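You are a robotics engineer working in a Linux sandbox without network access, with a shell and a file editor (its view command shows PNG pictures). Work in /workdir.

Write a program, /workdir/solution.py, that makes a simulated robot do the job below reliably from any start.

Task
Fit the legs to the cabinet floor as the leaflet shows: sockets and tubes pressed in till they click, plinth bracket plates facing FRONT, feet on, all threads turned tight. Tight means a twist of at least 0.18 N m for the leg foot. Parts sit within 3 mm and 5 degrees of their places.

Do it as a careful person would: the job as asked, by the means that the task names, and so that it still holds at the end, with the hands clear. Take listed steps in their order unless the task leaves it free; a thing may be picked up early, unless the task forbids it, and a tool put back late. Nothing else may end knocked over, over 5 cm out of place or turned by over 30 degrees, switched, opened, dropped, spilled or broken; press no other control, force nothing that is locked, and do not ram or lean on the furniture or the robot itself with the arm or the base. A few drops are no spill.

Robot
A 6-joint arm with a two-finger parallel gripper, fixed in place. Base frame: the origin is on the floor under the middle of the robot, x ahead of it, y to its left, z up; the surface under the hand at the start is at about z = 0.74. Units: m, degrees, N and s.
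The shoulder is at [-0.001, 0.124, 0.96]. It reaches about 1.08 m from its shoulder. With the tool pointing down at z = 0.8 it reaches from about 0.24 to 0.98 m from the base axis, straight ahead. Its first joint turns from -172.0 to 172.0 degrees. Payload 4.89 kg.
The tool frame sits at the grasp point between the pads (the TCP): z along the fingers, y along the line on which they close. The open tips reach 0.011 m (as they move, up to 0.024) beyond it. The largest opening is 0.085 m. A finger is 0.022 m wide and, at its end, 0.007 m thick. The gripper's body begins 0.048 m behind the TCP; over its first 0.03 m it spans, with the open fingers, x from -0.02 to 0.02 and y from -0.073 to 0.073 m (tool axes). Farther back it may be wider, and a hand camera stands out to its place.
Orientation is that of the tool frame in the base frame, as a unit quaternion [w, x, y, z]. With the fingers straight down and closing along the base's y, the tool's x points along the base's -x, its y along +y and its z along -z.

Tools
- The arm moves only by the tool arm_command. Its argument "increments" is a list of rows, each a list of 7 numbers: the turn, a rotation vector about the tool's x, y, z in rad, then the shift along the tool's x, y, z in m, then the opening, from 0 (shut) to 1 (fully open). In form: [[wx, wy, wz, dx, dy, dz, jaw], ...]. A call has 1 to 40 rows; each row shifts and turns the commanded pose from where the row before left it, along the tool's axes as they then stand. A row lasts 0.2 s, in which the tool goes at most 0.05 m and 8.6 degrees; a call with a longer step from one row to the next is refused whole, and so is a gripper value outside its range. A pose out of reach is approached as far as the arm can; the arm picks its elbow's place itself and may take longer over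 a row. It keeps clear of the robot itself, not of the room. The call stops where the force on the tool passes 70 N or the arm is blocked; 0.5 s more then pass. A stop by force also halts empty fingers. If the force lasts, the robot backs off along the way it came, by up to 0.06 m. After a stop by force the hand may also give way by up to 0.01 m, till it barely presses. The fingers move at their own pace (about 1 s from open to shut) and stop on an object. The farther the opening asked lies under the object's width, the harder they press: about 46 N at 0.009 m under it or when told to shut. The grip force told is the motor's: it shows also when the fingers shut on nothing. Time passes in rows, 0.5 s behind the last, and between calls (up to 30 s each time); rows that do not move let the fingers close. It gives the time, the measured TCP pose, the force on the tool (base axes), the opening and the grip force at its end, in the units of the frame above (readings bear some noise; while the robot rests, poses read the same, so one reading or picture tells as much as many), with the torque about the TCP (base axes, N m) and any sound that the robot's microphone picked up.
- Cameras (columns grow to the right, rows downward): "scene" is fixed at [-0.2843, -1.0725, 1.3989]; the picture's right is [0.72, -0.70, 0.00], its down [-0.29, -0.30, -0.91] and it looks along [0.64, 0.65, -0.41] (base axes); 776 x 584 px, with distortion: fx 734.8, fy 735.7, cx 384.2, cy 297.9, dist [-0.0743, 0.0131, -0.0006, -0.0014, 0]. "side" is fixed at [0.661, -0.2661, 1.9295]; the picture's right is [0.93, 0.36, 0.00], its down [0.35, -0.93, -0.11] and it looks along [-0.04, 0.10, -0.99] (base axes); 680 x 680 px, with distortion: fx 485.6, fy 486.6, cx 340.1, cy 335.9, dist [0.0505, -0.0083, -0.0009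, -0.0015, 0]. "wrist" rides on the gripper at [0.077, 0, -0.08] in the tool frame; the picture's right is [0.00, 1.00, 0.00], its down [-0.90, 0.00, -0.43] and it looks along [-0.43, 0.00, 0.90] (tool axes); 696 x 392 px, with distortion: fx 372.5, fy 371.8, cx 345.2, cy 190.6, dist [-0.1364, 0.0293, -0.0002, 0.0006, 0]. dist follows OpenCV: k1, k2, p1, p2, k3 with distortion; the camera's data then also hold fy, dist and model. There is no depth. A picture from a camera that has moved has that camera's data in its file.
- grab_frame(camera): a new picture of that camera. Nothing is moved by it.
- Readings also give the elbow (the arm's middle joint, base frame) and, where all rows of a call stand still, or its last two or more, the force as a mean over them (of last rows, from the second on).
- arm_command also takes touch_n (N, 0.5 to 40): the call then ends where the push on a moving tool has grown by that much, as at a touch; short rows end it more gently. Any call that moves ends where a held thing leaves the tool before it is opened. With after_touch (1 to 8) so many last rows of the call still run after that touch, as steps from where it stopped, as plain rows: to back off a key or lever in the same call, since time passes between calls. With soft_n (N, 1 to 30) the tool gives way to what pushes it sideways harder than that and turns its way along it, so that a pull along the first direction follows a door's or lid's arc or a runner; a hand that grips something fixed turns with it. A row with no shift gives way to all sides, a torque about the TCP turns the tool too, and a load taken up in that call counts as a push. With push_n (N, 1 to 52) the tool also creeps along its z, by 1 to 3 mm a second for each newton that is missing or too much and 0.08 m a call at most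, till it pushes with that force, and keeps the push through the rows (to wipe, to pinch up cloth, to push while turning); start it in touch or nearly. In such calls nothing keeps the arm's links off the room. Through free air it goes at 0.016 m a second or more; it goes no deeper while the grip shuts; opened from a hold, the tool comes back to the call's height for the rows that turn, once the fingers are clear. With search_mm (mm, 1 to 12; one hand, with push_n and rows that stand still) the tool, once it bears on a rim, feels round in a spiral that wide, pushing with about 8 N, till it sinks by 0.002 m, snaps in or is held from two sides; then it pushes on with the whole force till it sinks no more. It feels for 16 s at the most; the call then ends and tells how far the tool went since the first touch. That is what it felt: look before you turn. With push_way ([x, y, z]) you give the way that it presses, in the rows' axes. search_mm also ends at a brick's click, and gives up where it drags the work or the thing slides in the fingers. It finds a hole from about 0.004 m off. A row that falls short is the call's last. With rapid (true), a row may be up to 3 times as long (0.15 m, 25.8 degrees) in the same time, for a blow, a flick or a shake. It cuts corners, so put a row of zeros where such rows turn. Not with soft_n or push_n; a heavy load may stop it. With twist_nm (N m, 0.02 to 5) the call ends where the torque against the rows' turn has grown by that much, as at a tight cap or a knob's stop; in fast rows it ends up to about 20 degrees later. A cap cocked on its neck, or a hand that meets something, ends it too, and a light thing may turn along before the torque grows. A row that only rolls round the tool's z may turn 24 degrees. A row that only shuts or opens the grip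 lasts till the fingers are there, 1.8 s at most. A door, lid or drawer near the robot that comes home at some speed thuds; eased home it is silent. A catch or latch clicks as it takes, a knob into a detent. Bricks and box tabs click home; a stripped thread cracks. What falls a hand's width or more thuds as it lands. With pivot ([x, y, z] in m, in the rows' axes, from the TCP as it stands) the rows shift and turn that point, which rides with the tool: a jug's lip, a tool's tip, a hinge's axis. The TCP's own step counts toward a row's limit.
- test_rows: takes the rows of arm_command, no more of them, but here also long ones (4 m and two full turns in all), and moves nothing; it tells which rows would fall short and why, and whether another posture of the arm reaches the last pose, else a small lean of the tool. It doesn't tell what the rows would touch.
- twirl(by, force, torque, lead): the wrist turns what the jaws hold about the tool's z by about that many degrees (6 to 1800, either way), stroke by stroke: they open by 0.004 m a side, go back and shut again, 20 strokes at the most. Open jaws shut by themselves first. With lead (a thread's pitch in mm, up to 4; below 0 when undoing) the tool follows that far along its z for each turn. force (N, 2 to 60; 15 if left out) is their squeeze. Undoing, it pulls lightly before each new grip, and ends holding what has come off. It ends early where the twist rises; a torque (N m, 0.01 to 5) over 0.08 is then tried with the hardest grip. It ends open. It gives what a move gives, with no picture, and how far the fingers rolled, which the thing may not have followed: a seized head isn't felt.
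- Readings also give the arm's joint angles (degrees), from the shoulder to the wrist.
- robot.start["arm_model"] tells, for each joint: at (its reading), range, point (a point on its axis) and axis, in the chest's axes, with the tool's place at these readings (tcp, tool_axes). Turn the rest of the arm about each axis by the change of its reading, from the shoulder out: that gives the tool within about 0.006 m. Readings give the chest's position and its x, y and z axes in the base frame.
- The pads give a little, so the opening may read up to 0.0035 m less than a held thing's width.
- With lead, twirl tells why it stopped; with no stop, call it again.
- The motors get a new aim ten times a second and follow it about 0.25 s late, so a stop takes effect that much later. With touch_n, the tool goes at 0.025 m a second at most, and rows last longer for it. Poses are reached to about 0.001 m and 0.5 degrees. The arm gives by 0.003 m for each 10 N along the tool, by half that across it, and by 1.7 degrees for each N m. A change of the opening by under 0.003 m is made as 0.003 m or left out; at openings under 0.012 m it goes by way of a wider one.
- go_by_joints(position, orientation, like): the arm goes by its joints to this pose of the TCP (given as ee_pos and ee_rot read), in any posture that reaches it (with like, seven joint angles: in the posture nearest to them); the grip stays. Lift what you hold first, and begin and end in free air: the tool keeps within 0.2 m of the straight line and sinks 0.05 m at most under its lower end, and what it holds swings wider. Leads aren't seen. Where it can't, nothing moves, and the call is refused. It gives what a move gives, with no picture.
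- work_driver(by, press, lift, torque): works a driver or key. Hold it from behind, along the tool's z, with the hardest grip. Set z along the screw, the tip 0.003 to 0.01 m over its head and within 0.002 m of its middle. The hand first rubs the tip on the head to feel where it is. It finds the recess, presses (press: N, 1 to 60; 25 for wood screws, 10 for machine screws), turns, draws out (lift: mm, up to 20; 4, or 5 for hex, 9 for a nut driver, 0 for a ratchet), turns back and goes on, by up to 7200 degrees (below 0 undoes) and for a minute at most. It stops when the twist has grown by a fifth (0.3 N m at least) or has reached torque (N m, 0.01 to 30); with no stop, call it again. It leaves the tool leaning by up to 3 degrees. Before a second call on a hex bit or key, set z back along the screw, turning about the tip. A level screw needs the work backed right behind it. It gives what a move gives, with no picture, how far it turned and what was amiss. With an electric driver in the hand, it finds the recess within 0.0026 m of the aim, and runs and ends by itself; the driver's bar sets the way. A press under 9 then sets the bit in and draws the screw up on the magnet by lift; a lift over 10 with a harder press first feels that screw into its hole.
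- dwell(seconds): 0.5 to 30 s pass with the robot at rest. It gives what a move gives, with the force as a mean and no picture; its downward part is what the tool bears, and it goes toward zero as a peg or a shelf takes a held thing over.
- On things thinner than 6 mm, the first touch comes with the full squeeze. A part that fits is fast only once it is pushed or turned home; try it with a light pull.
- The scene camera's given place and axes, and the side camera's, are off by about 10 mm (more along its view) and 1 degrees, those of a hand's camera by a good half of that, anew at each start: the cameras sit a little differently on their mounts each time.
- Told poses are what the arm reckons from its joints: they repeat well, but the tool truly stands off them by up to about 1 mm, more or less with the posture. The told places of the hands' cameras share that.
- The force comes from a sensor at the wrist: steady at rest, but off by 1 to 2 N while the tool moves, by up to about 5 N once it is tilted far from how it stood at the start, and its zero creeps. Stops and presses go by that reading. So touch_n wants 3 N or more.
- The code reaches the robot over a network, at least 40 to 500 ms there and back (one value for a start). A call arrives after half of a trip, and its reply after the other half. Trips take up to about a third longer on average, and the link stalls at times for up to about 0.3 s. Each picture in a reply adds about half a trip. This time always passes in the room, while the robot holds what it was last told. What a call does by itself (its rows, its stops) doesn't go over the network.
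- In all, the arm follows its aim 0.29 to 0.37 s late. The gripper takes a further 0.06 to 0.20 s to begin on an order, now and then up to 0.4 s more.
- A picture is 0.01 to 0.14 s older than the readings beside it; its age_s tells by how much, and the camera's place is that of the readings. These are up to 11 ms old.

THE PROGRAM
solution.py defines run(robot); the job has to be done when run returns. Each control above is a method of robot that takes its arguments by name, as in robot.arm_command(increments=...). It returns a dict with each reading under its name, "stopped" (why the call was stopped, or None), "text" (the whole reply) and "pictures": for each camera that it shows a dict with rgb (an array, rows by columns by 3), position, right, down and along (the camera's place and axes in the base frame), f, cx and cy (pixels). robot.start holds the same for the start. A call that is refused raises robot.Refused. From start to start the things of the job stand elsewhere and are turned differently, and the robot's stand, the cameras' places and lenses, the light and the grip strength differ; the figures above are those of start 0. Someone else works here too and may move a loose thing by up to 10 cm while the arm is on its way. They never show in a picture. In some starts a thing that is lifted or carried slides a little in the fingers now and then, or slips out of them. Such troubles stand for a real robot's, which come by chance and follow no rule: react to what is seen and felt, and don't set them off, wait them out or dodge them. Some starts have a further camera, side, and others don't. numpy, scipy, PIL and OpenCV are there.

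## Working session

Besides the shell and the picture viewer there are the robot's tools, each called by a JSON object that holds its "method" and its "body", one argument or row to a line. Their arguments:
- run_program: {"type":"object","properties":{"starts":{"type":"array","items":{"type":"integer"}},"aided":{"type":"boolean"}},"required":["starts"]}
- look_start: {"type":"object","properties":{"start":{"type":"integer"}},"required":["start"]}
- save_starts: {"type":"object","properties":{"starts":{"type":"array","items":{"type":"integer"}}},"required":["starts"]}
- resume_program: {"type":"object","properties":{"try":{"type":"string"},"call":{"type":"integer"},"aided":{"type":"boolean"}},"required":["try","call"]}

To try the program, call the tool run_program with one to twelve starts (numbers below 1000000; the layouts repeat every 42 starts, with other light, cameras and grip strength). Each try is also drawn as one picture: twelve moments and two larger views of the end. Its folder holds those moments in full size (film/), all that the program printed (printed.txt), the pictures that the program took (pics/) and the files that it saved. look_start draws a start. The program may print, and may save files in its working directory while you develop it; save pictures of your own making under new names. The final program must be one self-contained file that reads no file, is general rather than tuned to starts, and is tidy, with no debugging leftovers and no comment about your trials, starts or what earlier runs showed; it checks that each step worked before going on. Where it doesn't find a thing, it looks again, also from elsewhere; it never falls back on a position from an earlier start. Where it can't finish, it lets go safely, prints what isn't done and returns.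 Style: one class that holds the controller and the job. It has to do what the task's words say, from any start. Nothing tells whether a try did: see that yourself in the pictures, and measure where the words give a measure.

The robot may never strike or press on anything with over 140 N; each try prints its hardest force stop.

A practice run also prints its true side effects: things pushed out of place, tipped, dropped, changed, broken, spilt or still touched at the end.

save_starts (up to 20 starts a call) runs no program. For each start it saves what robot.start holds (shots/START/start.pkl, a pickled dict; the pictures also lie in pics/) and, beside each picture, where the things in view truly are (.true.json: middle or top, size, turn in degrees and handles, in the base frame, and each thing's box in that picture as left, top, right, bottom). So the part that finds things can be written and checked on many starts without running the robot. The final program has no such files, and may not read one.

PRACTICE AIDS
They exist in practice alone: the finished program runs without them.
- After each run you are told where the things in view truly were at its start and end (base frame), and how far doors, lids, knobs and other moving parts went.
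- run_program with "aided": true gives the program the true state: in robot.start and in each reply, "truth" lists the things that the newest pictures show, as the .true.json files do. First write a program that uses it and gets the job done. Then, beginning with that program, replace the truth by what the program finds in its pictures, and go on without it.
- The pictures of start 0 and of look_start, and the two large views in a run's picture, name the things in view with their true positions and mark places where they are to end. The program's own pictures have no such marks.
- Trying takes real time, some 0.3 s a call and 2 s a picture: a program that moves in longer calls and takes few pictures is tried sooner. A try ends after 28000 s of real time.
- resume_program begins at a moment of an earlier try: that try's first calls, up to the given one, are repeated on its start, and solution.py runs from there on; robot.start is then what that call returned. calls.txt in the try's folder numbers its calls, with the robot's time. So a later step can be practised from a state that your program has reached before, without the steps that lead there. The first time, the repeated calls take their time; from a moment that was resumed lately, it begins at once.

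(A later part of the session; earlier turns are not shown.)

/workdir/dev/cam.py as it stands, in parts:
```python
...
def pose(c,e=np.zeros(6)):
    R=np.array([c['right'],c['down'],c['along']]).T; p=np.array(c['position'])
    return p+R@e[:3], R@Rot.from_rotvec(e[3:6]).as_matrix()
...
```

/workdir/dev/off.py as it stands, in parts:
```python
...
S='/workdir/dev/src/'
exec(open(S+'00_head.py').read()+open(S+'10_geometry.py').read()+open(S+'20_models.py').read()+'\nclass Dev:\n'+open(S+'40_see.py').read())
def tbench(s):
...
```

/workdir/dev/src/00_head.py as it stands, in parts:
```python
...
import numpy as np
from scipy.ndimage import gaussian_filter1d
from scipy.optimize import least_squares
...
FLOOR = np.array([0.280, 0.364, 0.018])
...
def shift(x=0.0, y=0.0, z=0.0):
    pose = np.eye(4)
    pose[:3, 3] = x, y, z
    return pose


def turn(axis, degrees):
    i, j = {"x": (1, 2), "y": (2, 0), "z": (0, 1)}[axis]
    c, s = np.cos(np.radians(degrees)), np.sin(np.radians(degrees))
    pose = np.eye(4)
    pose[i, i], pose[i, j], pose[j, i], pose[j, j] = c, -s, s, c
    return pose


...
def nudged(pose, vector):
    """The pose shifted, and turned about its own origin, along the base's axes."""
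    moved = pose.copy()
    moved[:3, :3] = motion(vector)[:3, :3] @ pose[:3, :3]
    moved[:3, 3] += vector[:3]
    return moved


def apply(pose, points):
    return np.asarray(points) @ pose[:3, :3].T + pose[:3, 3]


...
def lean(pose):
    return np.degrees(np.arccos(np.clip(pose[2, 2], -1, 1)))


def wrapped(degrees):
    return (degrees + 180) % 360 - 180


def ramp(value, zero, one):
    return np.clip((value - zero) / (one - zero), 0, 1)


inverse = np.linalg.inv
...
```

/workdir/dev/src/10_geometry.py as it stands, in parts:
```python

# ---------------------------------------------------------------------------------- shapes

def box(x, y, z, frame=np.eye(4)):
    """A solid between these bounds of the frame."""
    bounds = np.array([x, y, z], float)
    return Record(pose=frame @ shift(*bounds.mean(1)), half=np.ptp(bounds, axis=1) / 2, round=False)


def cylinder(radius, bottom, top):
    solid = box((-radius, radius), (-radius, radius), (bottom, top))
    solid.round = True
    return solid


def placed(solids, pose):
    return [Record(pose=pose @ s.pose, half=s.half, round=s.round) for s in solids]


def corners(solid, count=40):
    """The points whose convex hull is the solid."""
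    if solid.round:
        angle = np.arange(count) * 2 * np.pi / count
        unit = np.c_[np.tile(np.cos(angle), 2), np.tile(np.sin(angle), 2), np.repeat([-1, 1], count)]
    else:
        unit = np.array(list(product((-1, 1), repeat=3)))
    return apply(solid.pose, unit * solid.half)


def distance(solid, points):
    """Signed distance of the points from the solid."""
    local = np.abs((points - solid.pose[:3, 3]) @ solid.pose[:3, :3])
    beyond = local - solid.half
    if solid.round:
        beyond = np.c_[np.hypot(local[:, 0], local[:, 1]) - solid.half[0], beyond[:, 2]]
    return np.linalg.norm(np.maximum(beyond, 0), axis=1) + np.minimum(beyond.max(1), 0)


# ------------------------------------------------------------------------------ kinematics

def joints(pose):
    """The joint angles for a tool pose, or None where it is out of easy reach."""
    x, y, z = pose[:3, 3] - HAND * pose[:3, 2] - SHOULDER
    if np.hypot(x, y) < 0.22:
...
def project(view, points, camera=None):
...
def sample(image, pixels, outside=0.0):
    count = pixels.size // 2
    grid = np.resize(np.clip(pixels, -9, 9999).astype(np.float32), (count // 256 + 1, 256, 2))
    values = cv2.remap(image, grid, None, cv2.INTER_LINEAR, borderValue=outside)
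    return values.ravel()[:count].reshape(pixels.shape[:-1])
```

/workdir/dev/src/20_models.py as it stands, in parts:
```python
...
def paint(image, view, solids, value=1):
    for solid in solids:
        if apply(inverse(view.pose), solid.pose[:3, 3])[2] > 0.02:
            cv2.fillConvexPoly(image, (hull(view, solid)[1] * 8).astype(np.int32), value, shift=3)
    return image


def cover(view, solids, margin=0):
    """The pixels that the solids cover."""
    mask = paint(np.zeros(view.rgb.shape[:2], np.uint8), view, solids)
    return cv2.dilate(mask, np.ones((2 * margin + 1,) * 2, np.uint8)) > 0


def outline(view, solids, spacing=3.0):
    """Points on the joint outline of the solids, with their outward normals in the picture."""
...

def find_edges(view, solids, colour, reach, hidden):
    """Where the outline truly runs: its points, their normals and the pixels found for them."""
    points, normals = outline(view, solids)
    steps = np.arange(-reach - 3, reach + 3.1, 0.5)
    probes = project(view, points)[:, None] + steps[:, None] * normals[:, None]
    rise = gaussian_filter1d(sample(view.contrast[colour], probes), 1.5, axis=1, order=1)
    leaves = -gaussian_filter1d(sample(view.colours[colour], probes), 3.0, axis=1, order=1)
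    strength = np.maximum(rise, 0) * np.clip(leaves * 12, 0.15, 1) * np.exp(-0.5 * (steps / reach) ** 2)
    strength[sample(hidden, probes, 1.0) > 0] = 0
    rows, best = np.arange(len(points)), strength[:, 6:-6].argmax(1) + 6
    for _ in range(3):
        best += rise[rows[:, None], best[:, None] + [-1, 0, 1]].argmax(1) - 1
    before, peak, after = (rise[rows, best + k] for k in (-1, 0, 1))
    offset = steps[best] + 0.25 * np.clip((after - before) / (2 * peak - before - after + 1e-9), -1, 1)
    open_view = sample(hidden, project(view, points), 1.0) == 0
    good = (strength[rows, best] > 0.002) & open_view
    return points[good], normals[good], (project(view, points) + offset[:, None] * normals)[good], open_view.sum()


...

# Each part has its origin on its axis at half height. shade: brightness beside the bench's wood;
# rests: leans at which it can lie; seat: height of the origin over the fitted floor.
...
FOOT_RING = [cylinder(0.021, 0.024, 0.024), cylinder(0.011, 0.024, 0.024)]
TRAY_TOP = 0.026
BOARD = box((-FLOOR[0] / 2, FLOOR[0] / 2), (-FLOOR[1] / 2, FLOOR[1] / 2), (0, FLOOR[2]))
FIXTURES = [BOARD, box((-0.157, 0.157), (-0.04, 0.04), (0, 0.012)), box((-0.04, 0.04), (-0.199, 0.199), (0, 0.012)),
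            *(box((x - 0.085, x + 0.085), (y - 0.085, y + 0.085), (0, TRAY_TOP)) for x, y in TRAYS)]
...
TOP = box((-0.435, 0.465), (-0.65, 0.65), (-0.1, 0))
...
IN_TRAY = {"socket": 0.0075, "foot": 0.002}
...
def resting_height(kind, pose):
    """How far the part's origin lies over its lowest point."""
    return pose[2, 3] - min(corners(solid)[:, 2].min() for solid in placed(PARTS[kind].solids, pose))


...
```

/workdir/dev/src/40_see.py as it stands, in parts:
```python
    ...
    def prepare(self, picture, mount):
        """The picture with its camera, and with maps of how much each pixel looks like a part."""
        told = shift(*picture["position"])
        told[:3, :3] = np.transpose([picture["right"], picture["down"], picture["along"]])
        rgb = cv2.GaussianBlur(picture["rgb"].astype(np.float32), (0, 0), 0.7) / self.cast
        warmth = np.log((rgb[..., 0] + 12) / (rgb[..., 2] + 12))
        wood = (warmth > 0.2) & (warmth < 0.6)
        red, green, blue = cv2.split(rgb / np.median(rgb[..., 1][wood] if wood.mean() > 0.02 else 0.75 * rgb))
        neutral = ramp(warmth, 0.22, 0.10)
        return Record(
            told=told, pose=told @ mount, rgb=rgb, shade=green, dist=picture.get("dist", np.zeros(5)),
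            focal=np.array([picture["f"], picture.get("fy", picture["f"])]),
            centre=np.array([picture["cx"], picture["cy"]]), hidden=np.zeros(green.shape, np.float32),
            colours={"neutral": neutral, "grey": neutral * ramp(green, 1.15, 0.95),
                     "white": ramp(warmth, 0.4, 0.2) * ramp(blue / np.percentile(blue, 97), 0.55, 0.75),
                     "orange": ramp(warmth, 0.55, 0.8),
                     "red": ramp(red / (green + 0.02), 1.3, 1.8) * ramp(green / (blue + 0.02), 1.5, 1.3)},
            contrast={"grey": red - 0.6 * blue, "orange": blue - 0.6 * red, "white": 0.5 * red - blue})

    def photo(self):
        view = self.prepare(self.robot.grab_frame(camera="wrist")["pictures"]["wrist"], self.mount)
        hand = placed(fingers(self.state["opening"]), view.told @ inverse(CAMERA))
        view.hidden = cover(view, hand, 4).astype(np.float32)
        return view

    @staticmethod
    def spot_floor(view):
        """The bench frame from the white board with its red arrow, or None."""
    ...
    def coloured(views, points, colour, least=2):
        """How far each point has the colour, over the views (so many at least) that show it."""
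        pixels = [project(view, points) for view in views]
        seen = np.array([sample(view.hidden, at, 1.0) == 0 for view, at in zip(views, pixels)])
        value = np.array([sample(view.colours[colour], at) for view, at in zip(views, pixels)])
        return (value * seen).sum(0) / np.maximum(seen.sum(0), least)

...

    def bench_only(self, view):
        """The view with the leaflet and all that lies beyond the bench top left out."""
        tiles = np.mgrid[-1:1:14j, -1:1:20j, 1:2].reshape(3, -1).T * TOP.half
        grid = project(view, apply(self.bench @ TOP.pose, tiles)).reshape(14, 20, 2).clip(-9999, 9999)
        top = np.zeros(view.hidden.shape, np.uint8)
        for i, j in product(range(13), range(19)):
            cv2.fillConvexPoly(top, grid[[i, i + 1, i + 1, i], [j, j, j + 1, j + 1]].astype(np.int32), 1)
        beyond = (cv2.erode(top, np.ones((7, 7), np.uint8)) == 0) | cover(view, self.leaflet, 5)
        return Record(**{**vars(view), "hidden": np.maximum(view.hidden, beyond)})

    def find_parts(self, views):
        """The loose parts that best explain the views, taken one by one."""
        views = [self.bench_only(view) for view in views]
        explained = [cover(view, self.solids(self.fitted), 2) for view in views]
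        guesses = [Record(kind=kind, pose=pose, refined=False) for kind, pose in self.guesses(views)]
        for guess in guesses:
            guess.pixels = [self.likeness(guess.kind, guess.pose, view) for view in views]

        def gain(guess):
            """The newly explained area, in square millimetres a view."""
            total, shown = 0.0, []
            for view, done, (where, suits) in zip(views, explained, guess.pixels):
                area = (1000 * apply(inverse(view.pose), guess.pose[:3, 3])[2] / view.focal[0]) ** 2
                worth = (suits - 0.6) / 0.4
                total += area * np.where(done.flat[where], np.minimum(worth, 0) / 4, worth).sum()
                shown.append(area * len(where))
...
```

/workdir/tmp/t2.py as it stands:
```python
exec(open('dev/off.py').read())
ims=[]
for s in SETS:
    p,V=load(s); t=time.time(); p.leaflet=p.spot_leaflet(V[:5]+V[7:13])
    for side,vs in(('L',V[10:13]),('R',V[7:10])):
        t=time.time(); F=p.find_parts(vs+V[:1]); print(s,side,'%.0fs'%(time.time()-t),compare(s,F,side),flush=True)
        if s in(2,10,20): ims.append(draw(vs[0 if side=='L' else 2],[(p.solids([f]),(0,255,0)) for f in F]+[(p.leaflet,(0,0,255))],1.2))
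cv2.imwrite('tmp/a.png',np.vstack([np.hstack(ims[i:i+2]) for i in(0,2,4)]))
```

View /workdir/tmp/a.png

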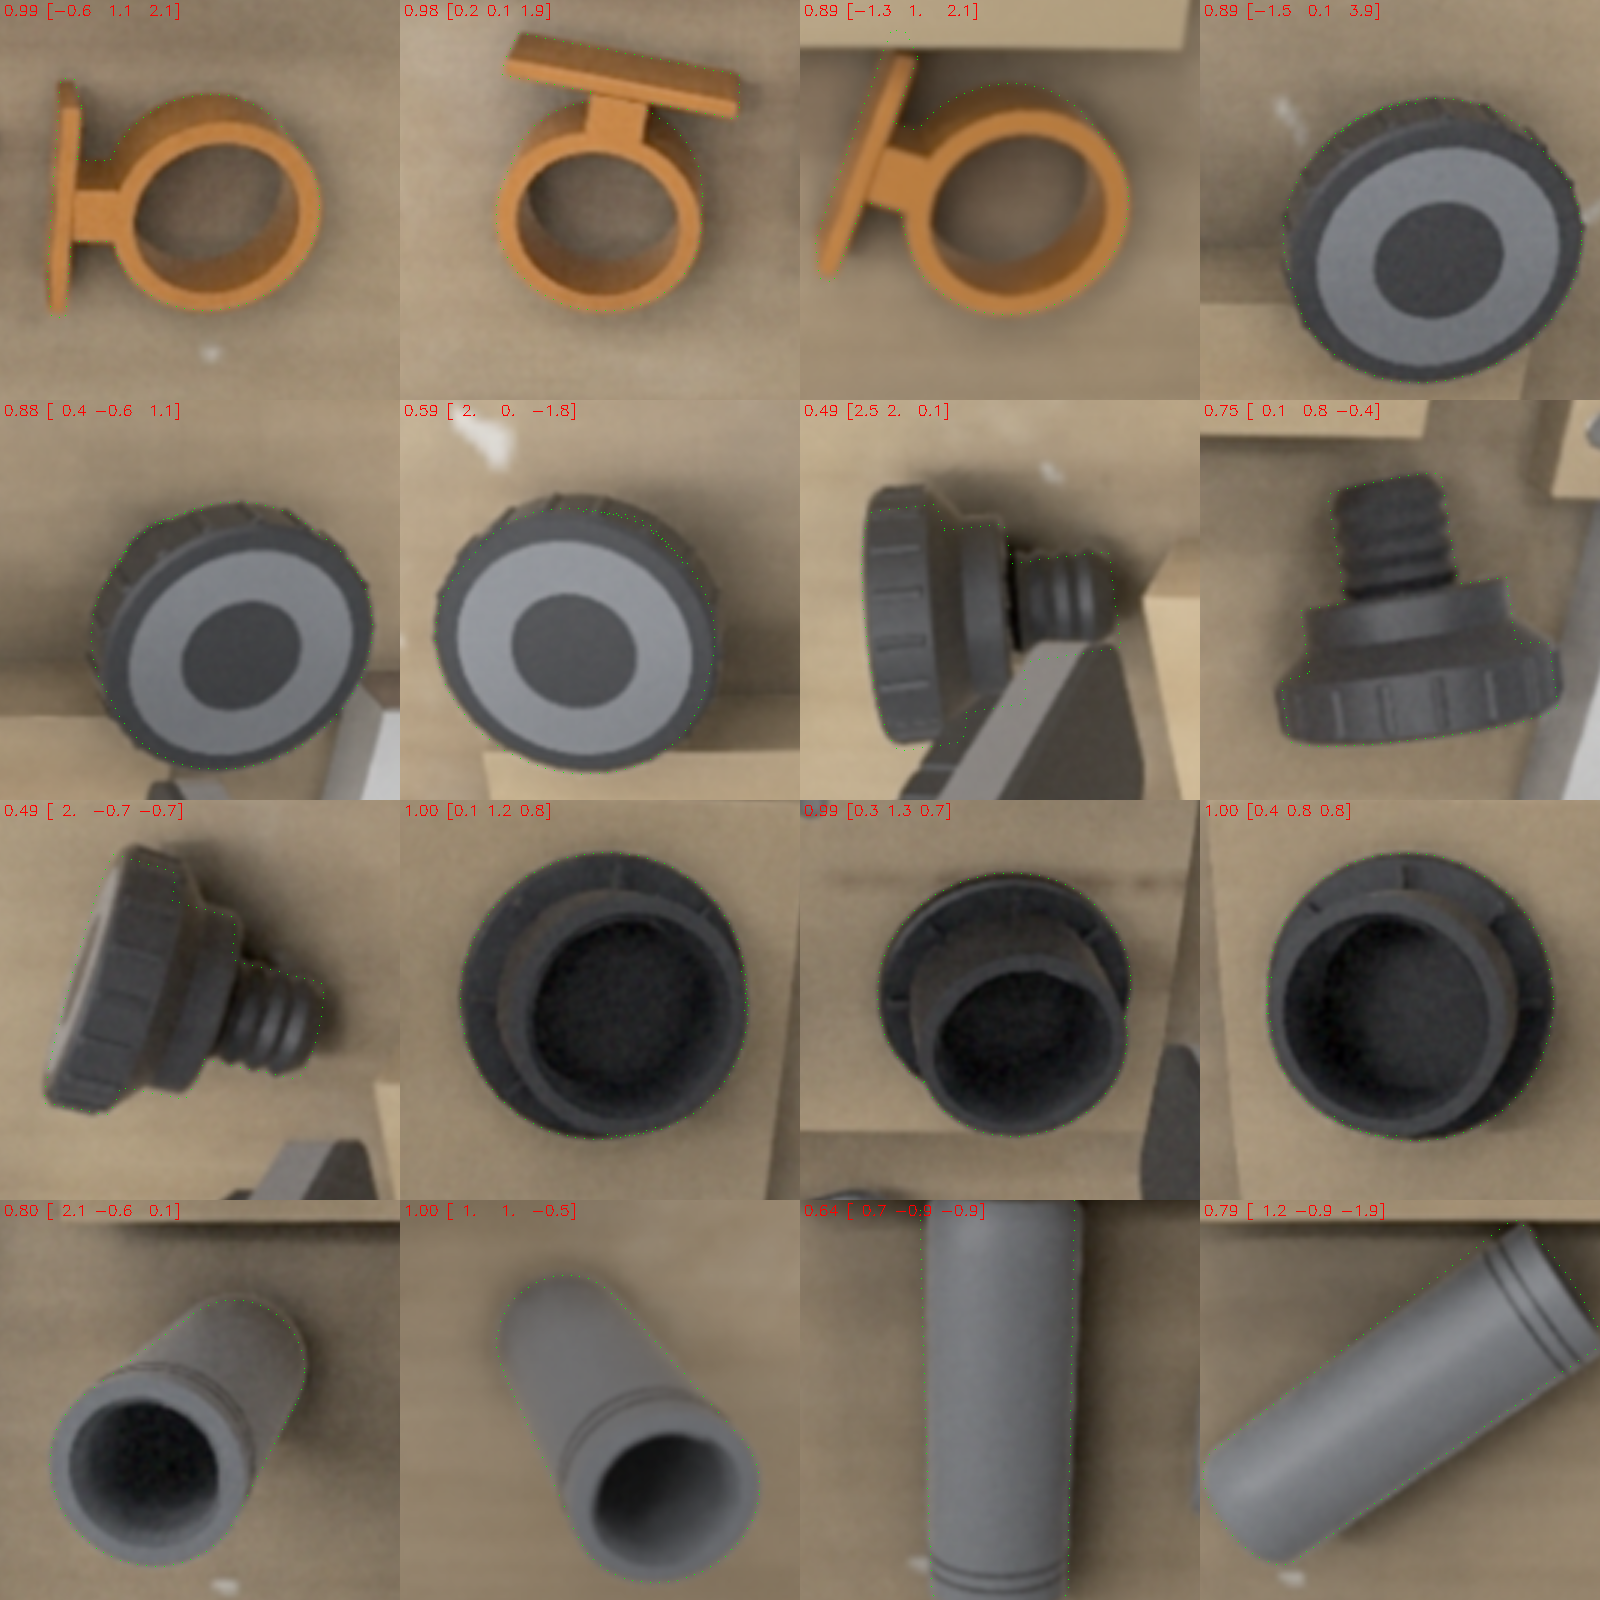

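```bash
cd /workdir; python3 - <<'E'
import re
def sub(f,a,b,n=1):
    s=open(f).read(); assert a in s,(f,a); open(f,'w').write(s.replace(a,b) if n==0 else s.replace(a,b,n))
def between(f,a,b,new):
    s=open(f).read(); i=s.index(a); j=s.index(b,i) if b else len(s); open(f,'w').write(s[:i]+new+s[j:])
open('dev/ed.py','w').write('''def sub(f,a,b,n=1):
    f='/workdir/dev/src/'+f; s=open(f).read(); assert a in s,(f,a); open(f,'w').write(s.replace(a,b) if n==0 else s.replace(a,b,n))
def between(f,a,b,new):
    f='/workdir/dev/src/'+f; s=open(f).read(); i=s.index(a); j=s.index(b,i) if b else len(s); open(f,'w').write(s[:i]+new+s[j:])
''')
exec(open('dev/ed.py').read())
between('10_geometry.py','def box(','def distance','''def box(x, y, z, frame=np.eye(4)):
    """A solid between these bounds of the frame."""
    bounds = np.array([x, y, z], float)
    half = np.ptp(bounds, axis=1) / 2
    return Record(pose=frame @ shift(*bounds.mean(1)), half=half, round=False,
                  points=half * list(product((-1, 1), repeat=3)))


def circle(radius, z=0.0, count=36):
    angle = np.arange(count) * 2 * np.pi / count
    return np.c_[radius * np.cos(angle), radius * np.sin(angle), np.full(count, z)]


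def cylinder(radius, bottom, top, bottom_radius=None):
    solid = box((-radius, radius), (-radius, radius), (bottom, top))
    solid.points = np.vstack([circle(bottom_radius or radius, -solid.half[2]), circle(radius, solid.half[2])])
    solid.round = True
    return solid


def placed(solids, pose):
    return [Record(**{**vars(solid), "pose": pose @ solid.pose}) for solid in solids]


def corners(solid):
    """The points whose convex hull is the solid."""
    return apply(solid.pose, solid.points)


def skin(solids, spacing):
    """Points spread over the surfaces of the solids."""
    found = []
    for solid in solids:
        x, y, z = (np.linspace(-half, half, int(2 * half / spacing) + 2) for half in solid.half)
        points = np.array(list(product(x, y, z)))
        points = points[np.isclose(np.abs(points), solid.half).any(1)]
        if solid.round:
            points[:, :2] *= (np.abs(points[:, :2]).max(1) / (np.hypot(*points.T[:2]) + 1e-9))[:, None]
        found.append(apply(solid.pose, points))
    return np.vstack(found)


''')
between('20_models.py','def find_edges','# ------------------------------------------------------------------','''def find_edges(view, points, normals, colour, reach):
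    """The pixels at which the outline truly runs, and whether each was found."""
    steps = np.arange(-reach - 3, reach + 3.1, 0.5)
    pixels = project(view, points)
    probes = pixels[:, None] + steps[:, None] * normals[:, None]
    rise = np.hypot(*(gaussian_filter1d(sample(image, probes), 1.5, axis=1, order=1)
                      for image in (view.shade, view.tint)))
    leaves = -gaussian_filter1d(sample(view.colours[colour], probes), 3.0, axis=1, order=1)
    strength = np.sqrt(rise) * np.clip(leaves * 12, 0.15, 1) * np.exp(-0.5 * (steps / reach) ** 2)
    strength[sample(view.hidden, probes, 1.0) > 0] = 0
    rows, best = np.arange(len(points)), strength[:, 6:-6].argmax(1) + 6
    for _ in range(4):
        best += rise[rows[:, None], best[:, None] + [-1, 0, 1]].argmax(1) - 1
    before, peak, after = (rise[rows, best + k] for k in (-1, 0, 1))
    offset = steps[best] + 0.25 * np.clip((after - before) / (abs(2 * peak - before - after) + 1e-9), -1, 1)
    return pixels + offset[:, None] * normals, strength[rows, best] > 0.018


''')
between('20_models.py','# Each part has','TRAY_TOP =','''# Each part has its origin on its axis at half height. shade: its range of brightness beside the
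# bench's wood; marks: discs of another shade on its top; rests: how it can lie on the bench;
# seat: height of the origin over the floor as fitted; entry: how far over that it meets its mate;
# holds: where it can be pinched, as (x, z, width, turns of the hand about the axis).
ANY_TURN = range(0, 360, 15)
PARTS = {
    "socket": Record(
        solids=[cylinder(0.0075, -0.0195, -0.0075), cylinder(0.029, -0.0075, -0.0035),
                cylinder(0.022, -0.0035, 0.0195)],
        colour="grey", shade=(0, 0.45), marks=[],
        rests=[turn("y", tilt) for tilt in (0, 29, 107, 180)], seat=0.0075, entry=0.012,
        holds=[(0, 0.012, 0.044, ANY_TURN), (0, -0.0055, 0.058, ANY_TURN)]),
    "tube": Record(
        solids=[cylinder(0.017, -0.0475, 0.0475)],
        colour="grey", shade=(0.42, 1.0), marks=[(cylinder(0.013, 0.0475, 0.0475), (0, 0.5))],
        rests=[turn("y", tilt) for tilt in (0, 90, 180)], seat=0.0525, entry=0.022,
        holds=[(0, z, 0.034, ANY_TURN) for z in (0.026, 0.036, 0.012, -0.004, -0.02, -0.036)]),
    "bracket": Record(
        solids=[cylinder(0.022, -0.008, 0.008), box((-0.029, -0.020), (-0.0055, 0.0055), (-0.008, 0.008)),
                box((-0.033, -0.029), (-0.024, 0.024), (-0.009, 0.009))],
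        colour="orange", shade=(0, 2), marks=[],
        rests=[np.eye(4), turn("y", -90), turn("x", 90)], seat=0.0355, entry=0.0725,
        holds=[(0, 0.003, 0.044, (0, 180, 12, 168, 192, 348, 24, 156, 204, 336)), (-0.0055, 0.003, 0.055, (90, 270))]),
    "foot": Record(
        solids=[cylinder(0.0105, -0.024, -0.002), cylinder(0.019, -0.002, 0.006),
                cylinder(0.026, 0.006, 0.013, 0.019), cylinder(0.0262, 0.013, 0.0235)],
        colour="grey", shade=(0.12, 0.55),
        marks=[(cylinder(0.021, 0.024, 0.024), (0.62, 1.1)), (cylinder(0.011, 0.024, 0.024), (0.25, 0.65))],
        rests=[turn("y", tilt) for tilt in (0, 66, 36, 180)], seat=0.1025, entry=0.0215,
        holds=[(0, 0.018, 0.052, ANY_TURN)]),
}
FLOOR_TOP = Record(solids=[box((-FLOOR[0] / 2, FLOOR[0] / 2), (-FLOOR[1] / 2, FLOOR[1] / 2), (0, 0))], colour="white")
''')
between('40_see.py','        neutral = ramp(warmth','    def photo','''        neutral = ramp(warmth - 0.25 * ramp(green, 0.6, 0.1), 0.22, 0.10)
        orange = ramp(warmth, 0.6, 0.85) * ramp(red, 0.3, 0.45)
        return Record(
            told=told, pose=told @ mount, rgb=rgb, shade=green, tint=2 * (red - blue),
            focal=np.array([picture["f"], picture.get("fy", picture["f"])]), dist=picture.get("dist", np.zeros(5)),
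            centre=np.array([picture["cx"], picture["cy"]]), hidden=np.zeros(green.shape, np.float32),
            colours={"neutral": neutral, "grey": neutral * ramp(green, 1.2, 1.0),
                     "white": ramp(warmth, 0.4, 0.2) * ramp(blue / np.percentile(blue, 97), 0.55, 0.75),
                     "orange": np.maximum(orange, binary_fill_holes(orange > 0.6)),
                     "red": ramp(red / (green + 0.02), 1.3, 1.8) * ramp(green / (blue + 0.02), 1.5, 1.3)})

''')
sub('00_head.py','import gaussian_filter1d','import binary_fill_holes, gaussian_filter1d')
between('40_see.py','    @staticmethod\n    def fit(','    def bench_only','''    def in_sight(self, view, points):
        """Which points the view shows, not hidden by the hand, the floor or a tray."""
        rays = view.pose[:3, 3] - points
        rays /= np.linalg.norm(rays, axis=1, keepdims=True)
        probes = np.vstack([points + step * rays for step in (0.004, 0.012, 0.022, 0.035)])
        free = np.min([distance(solid, probes) for solid in placed(FIXTURES, self.bench)], axis=0) > 0
        return free.reshape(4, -1).all(0) & (sample(view.hidden, project(view, points), 1.0) == 0)

    def fit(self, model, pose, views, slack, reach=0.006, axes=np.eye(4)):
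        """Moves the model onto its outline in the views.

        slack: how far it may shift (m) along and turn (degrees) about the axes. Gives the pose
        and the share of the outline that was found in its place.
        """
        basis = np.kron(np.eye(2), axes[:3, :3]) * np.r_[slack[:3], np.radians(slack[3:])]
        views = [view for view in views if cover(view, placed(model.solids, pose)).any()]
        x, share = np.zeros(6), 0.0
        for scale in (1, 0.7, 0.4, 0.2, 0):
            now = nudged(pose, basis @ x)
            steps = [np.eye(4)] + [nudged(pose, basis @ (x + 0.01 * unit)) @ inverse(now) for unit in np.eye(6)]
            rows, total = np.zeros((0, 7)), 0
            for view in views:
                points, normals = outline(view, placed(model.solids, now))
                pixels = max(2.5, scale * reach * view.focal[0] / np.linalg.norm(now[:3, 3] - view.pose[:3, 3]))
                edges, found = find_edges(view, points, normals, model.colour, pixels)
                shown = self.in_sight(view, points)
                errors = [((project(view, apply(step, points)) - edges) * normals).sum(1) for step in steps]
                rows, total = np.vstack([rows, np.transpose(errors)[found & shown]]), total + shown.sum()
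            if len(rows) < 12:
                return pose, 0.0
            slopes, change = (rows[:, 1:] - rows[:, :1]) * 100, np.zeros(6)
            for width in (16, 8, 4, 2, 1):
                weighted = slopes.T * 0.25 / (1 + ((rows[:, 0] + slopes @ change) / max(width * scale, 0.7)) ** 2)
                change = -np.linalg.solve(weighted @ slopes + np.eye(6), weighted @ rows[:, 0] + x)
            x += change
            share = (np.abs(rows[:, 0] + slopes @ change) < 1.5).sum() / total
        return nudged(pose, basis @ x), share

    @staticmethod
    def likeness(part, view):
        """The pixels that the part would cover, and how well each of them suits it (0 to 1)."""
        model = PARTS[part.kind]
        label = paint(np.zeros(view.shade.shape, np.uint8), view, placed(model.solids, part.pose))
        for index, (disc, _) in enumerate(model.marks):
            if apply(inverse(part.pose @ disc.pose), view.pose[:3, 3])[2] > 0:
                paint(label, view, placed([disc], part.pose), index + 2)
        where = np.flatnonzero((label > 0) & (view.hidden == 0))
        low, high = np.array([model.shade] + [shade for _, shade in model.marks])[label.flat[where] - 1].T
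        error = np.maximum(low - view.shade.flat[where], view.shade.flat[where] - high)
        return where, view.colours[model.colour].flat[where] * (1 - 0.6 * ramp(error, 0, 0.15))

    def guesses(self, views):
        """Parts at rough poses in which they could lie on the bench, going by the colours in the views."""
        low, high = corners(TOP)[[0, -1]]
        grid = np.mgrid[low[0]:high[0]:0.005, low[1]:high[1]:0.005, :1]
        cells, shape = grid.reshape(3, -1).T, grid.shape[1:3]
        for solid in FIXTURES:
            cells[distance(solid, cells + [0, 0, 0.001]) < 0, 2] = 2 * solid.half[2]
        cells = apply(self.bench, cells)
        found = [Record(kind=kind, pose=self.bench @ shift(x, y, TRAY_TOP + z))
                 for x, y in TRAY_HOLES for kind, z in IN_TRAY.items()]
        for kind, model in PARTS.items():
            inner = np.vstack([apply(s.pose, 0.88 * s.points[::6 if s.round else 1]) for s in model.solids])
            near = cv2.blur(self.coloured(views, cells + [0, 0, 0.015], model.colour).reshape(shape), (3, 3))
            near = cells[cv2.dilate(near, np.ones((9, 9), np.uint8)).ravel() > 0.7]
            for rest in model.rests:
                spots = near + [0, 0, resting_height(kind, rest)]
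                spots = spots[self.coloured(views, spots[:, None] + circle(0.014, 0, 8), model.colour).mean(1) > 0.5]
                yaws = np.array(ANY_TURN if lean(rest) % 180 or kind == "bracket" else [0])
                scores = np.array([self.coloured(views, spots[:, None] + apply(turn("z", yaw) @ rest, inner),
                                                 model.colour).mean(1) for yaw in yaws])
                while scores.max(initial=0) > 0.62:
                    yaw, spot = np.unravel_index(scores.argmax(), scores.shape)
                    found.append(Record(kind=kind, pose=shift(*spots[spot]) @ turn("z", yaws[yaw]) @ rest))
                    alike = np.abs(wrapped(yaws - yaws[yaw])) < 50
                    scores[np.ix_(alike, np.linalg.norm(spots - spots[spot], axis=1) < 0.02)] = 0
        return found

''')
sub('40_see.py','''        guesses = [Record(kind=kind, pose=pose, refined=False) for kind, pose in self.guesses(views)]
        for guess in guesses:
            guess.pixels = [self.likeness(guess.kind, guess.pose, view) for view in views]
''','''        guesses = self.guesses(views)
        for guess in guesses:
            guess.pixels, guess.refined = [self.likeness(guess, view) for view in views], False
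''')
sub('40_see.py','self.likeness(guess.kind, guess.pose, view)','self.likeness(guess, view)')
E
python3 tmp/t2.py
```

```text
2 L 3s t3028/0.9 t2825/1.0 s1976/1.0 s1903/1.0 s1885/1.0 s1784/1.0 t1717/0.9 t1406/0.9
2 R 2s b2032/0.9 b1971/0.9 f1751/0.8 f1766/0.9 f1456/0.8 f1648/0.9 s1016/1.0 s991/1.0 s1002/1.0 s973/1.0
5 L 4s t3050/0.9 t3117/1.0 s2019/1.0 s1941/1.0 s1869/1.0 t2218/0.9 s1749/1.0 t1754/1.0
5 R 2s b2057/0.9 f1831/0.8 b2010/1.0 f1910/1.0 f1568/0.8 f1394/0.9 s990/1.0 s988/1.0 s963/1.0 s952/1.0
8 L 2s t2380/1.0 s1742/1.0 s1726/1.0 f1646/0.6 BAD[ 0.  1. 21.]177 s1598/1.0 t1662/1.0 t1495/0.9 t1239/0.9
8 R 2s b1952/0.9 b1764/0.9 f1932/0.9 f1656/1.0 f1513/0.9 s882/1.0 s857/1.0 s866/1.0 s849/1.0 MISS leg foot0
10 L 2s s1965/1.0 s1920/1.0 s1922/1.0 s1753/1.0 t1798/1.0 t1786/0.9 t1677/1.0 t1607/1.0
10 R 2s b2009/0.9 b2017/0.9 f1439/0.9 f1613/0.9 f1565/0.9 f1781/0.8 s894/1.0 s882/1.0 s856/1.0 s841/1.0
14 L 2s t2620/1.0 t2763/1.0 s1714/1.0 t1763/0.9 s1656/1.0 s1623/1.0 s1538/1.0 t1646/1.0
14 R 2s b2025/0.9 b2090/1.0 f1882/0.8 f1389/0.8 s860/1.0 s856/1.0 s851/1.0 s830/1.0 f1154/0.9 f642/0.8
17 L 2s t2652/0.9 t2884/1.0 s1983/1.0 s1860/1.0 s1854/1.0 f1607/0.5 BAD[ 3. -0. 22.]173 t1657/1.0 t1588/1.0
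17 R 2s b2123/0.9 b1934/0.9 f1529/0.9 f1470/0.8 f1492/0.7 f1217/0.9 s889/1.0 s896/1.0 s873/1.0 s853/1.0
20 L 2s t2815/1.0 t2849/0.9 s2002/1.0 s1918/1.0 s1865/1.0 s1667/1.0 t1700/1.0 t1729/1.0
20 R 2s b2070/0.9 b2043/0.9 f1722/0.7 f1571/0.8 f1553/0.9 f1482/0.8 s918/1.0 s907/1.0 s889/1.0 s877/1.0
21 L 2s t2863/1.0 s2009/1.0 s2009/1.0 s1925/1.0 s1863/1.0 t2089/1.0 t1777/0.9 t1212/0.9
21 R 2s b2059/0.9 b1847/0.9 f1522/0.9 f1430/0.9 f1614/0.9 f1446/0.9 s933/1.0 s939/1.0 s897/1.0 s895/1.0
22 L 2s t2832/1.0 t2420/1.0 t2691/1.0 s1859/1.0 f1746/0.5 BAD[-0. -1. 21.]174 s1753/1.0 f1537/0.5 BAD[ 3.  1. 21.]173 t1027/0.9
22 R 2s b2134/0.9 f1583/0.9 BAD[ 1.  2. -1.]6 f1578/0.9 f1525/0.9 f1203/0.9 s844/1.0 s837/1.0 s807/1.0 s810/1.0 MISS plinth bracket0
23 L 3s t3135/1.0 t2869/1.0 t2651/1.0 t2796/1.0 f1744/0.5 BAD[ 2. -1. 20.]173 s1666/1.0 f1654/0.5 BAD[-0.  1. 21.]178 s1569/1.0
23 R 2s b1921/0.9 b1973/1.0 f1618/0.9 s854/1.0 s839/1.0 s826/1.0 s795/1.0 f935/0.8 f1225/1.0 f451/0.9 BAD[ 1. -1.  0.]6
26 L 2s t2844/1.0 t2725/1.0 s1819/1.0 s1712/1.0 f1666/0.6 BAD[ 0. -2. 20.]177 s1519/1.0 t1565/0.9 t1219/0.9 f493/0.9
26 R 2s b2003/1.0 b2131/0.9 f1555/0.9 f1571/0.9 f1121/0.8 f1226/0.9 s822/1.0 s787/1.0 s768/1.0 s776/1.0
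29 L 2s t2921/1.0 s1731/1.0 s1664/1.0 s1618/1.0 s1550/0.9 t1691/1.0 t1591/0.9 t1334/0.9
29 R 2s b1984/0.9 b1786/0.9 f1310/0.8 f1336/1.0 f1485/0.9 s874/1.0 BAD[-4. -0.  0.]0 s874/1.0 BAD[-4.  0.  0.]2 s862/1.0 s832/1.0 BAD[-4. -0.  0.]0 f964/0.8
```

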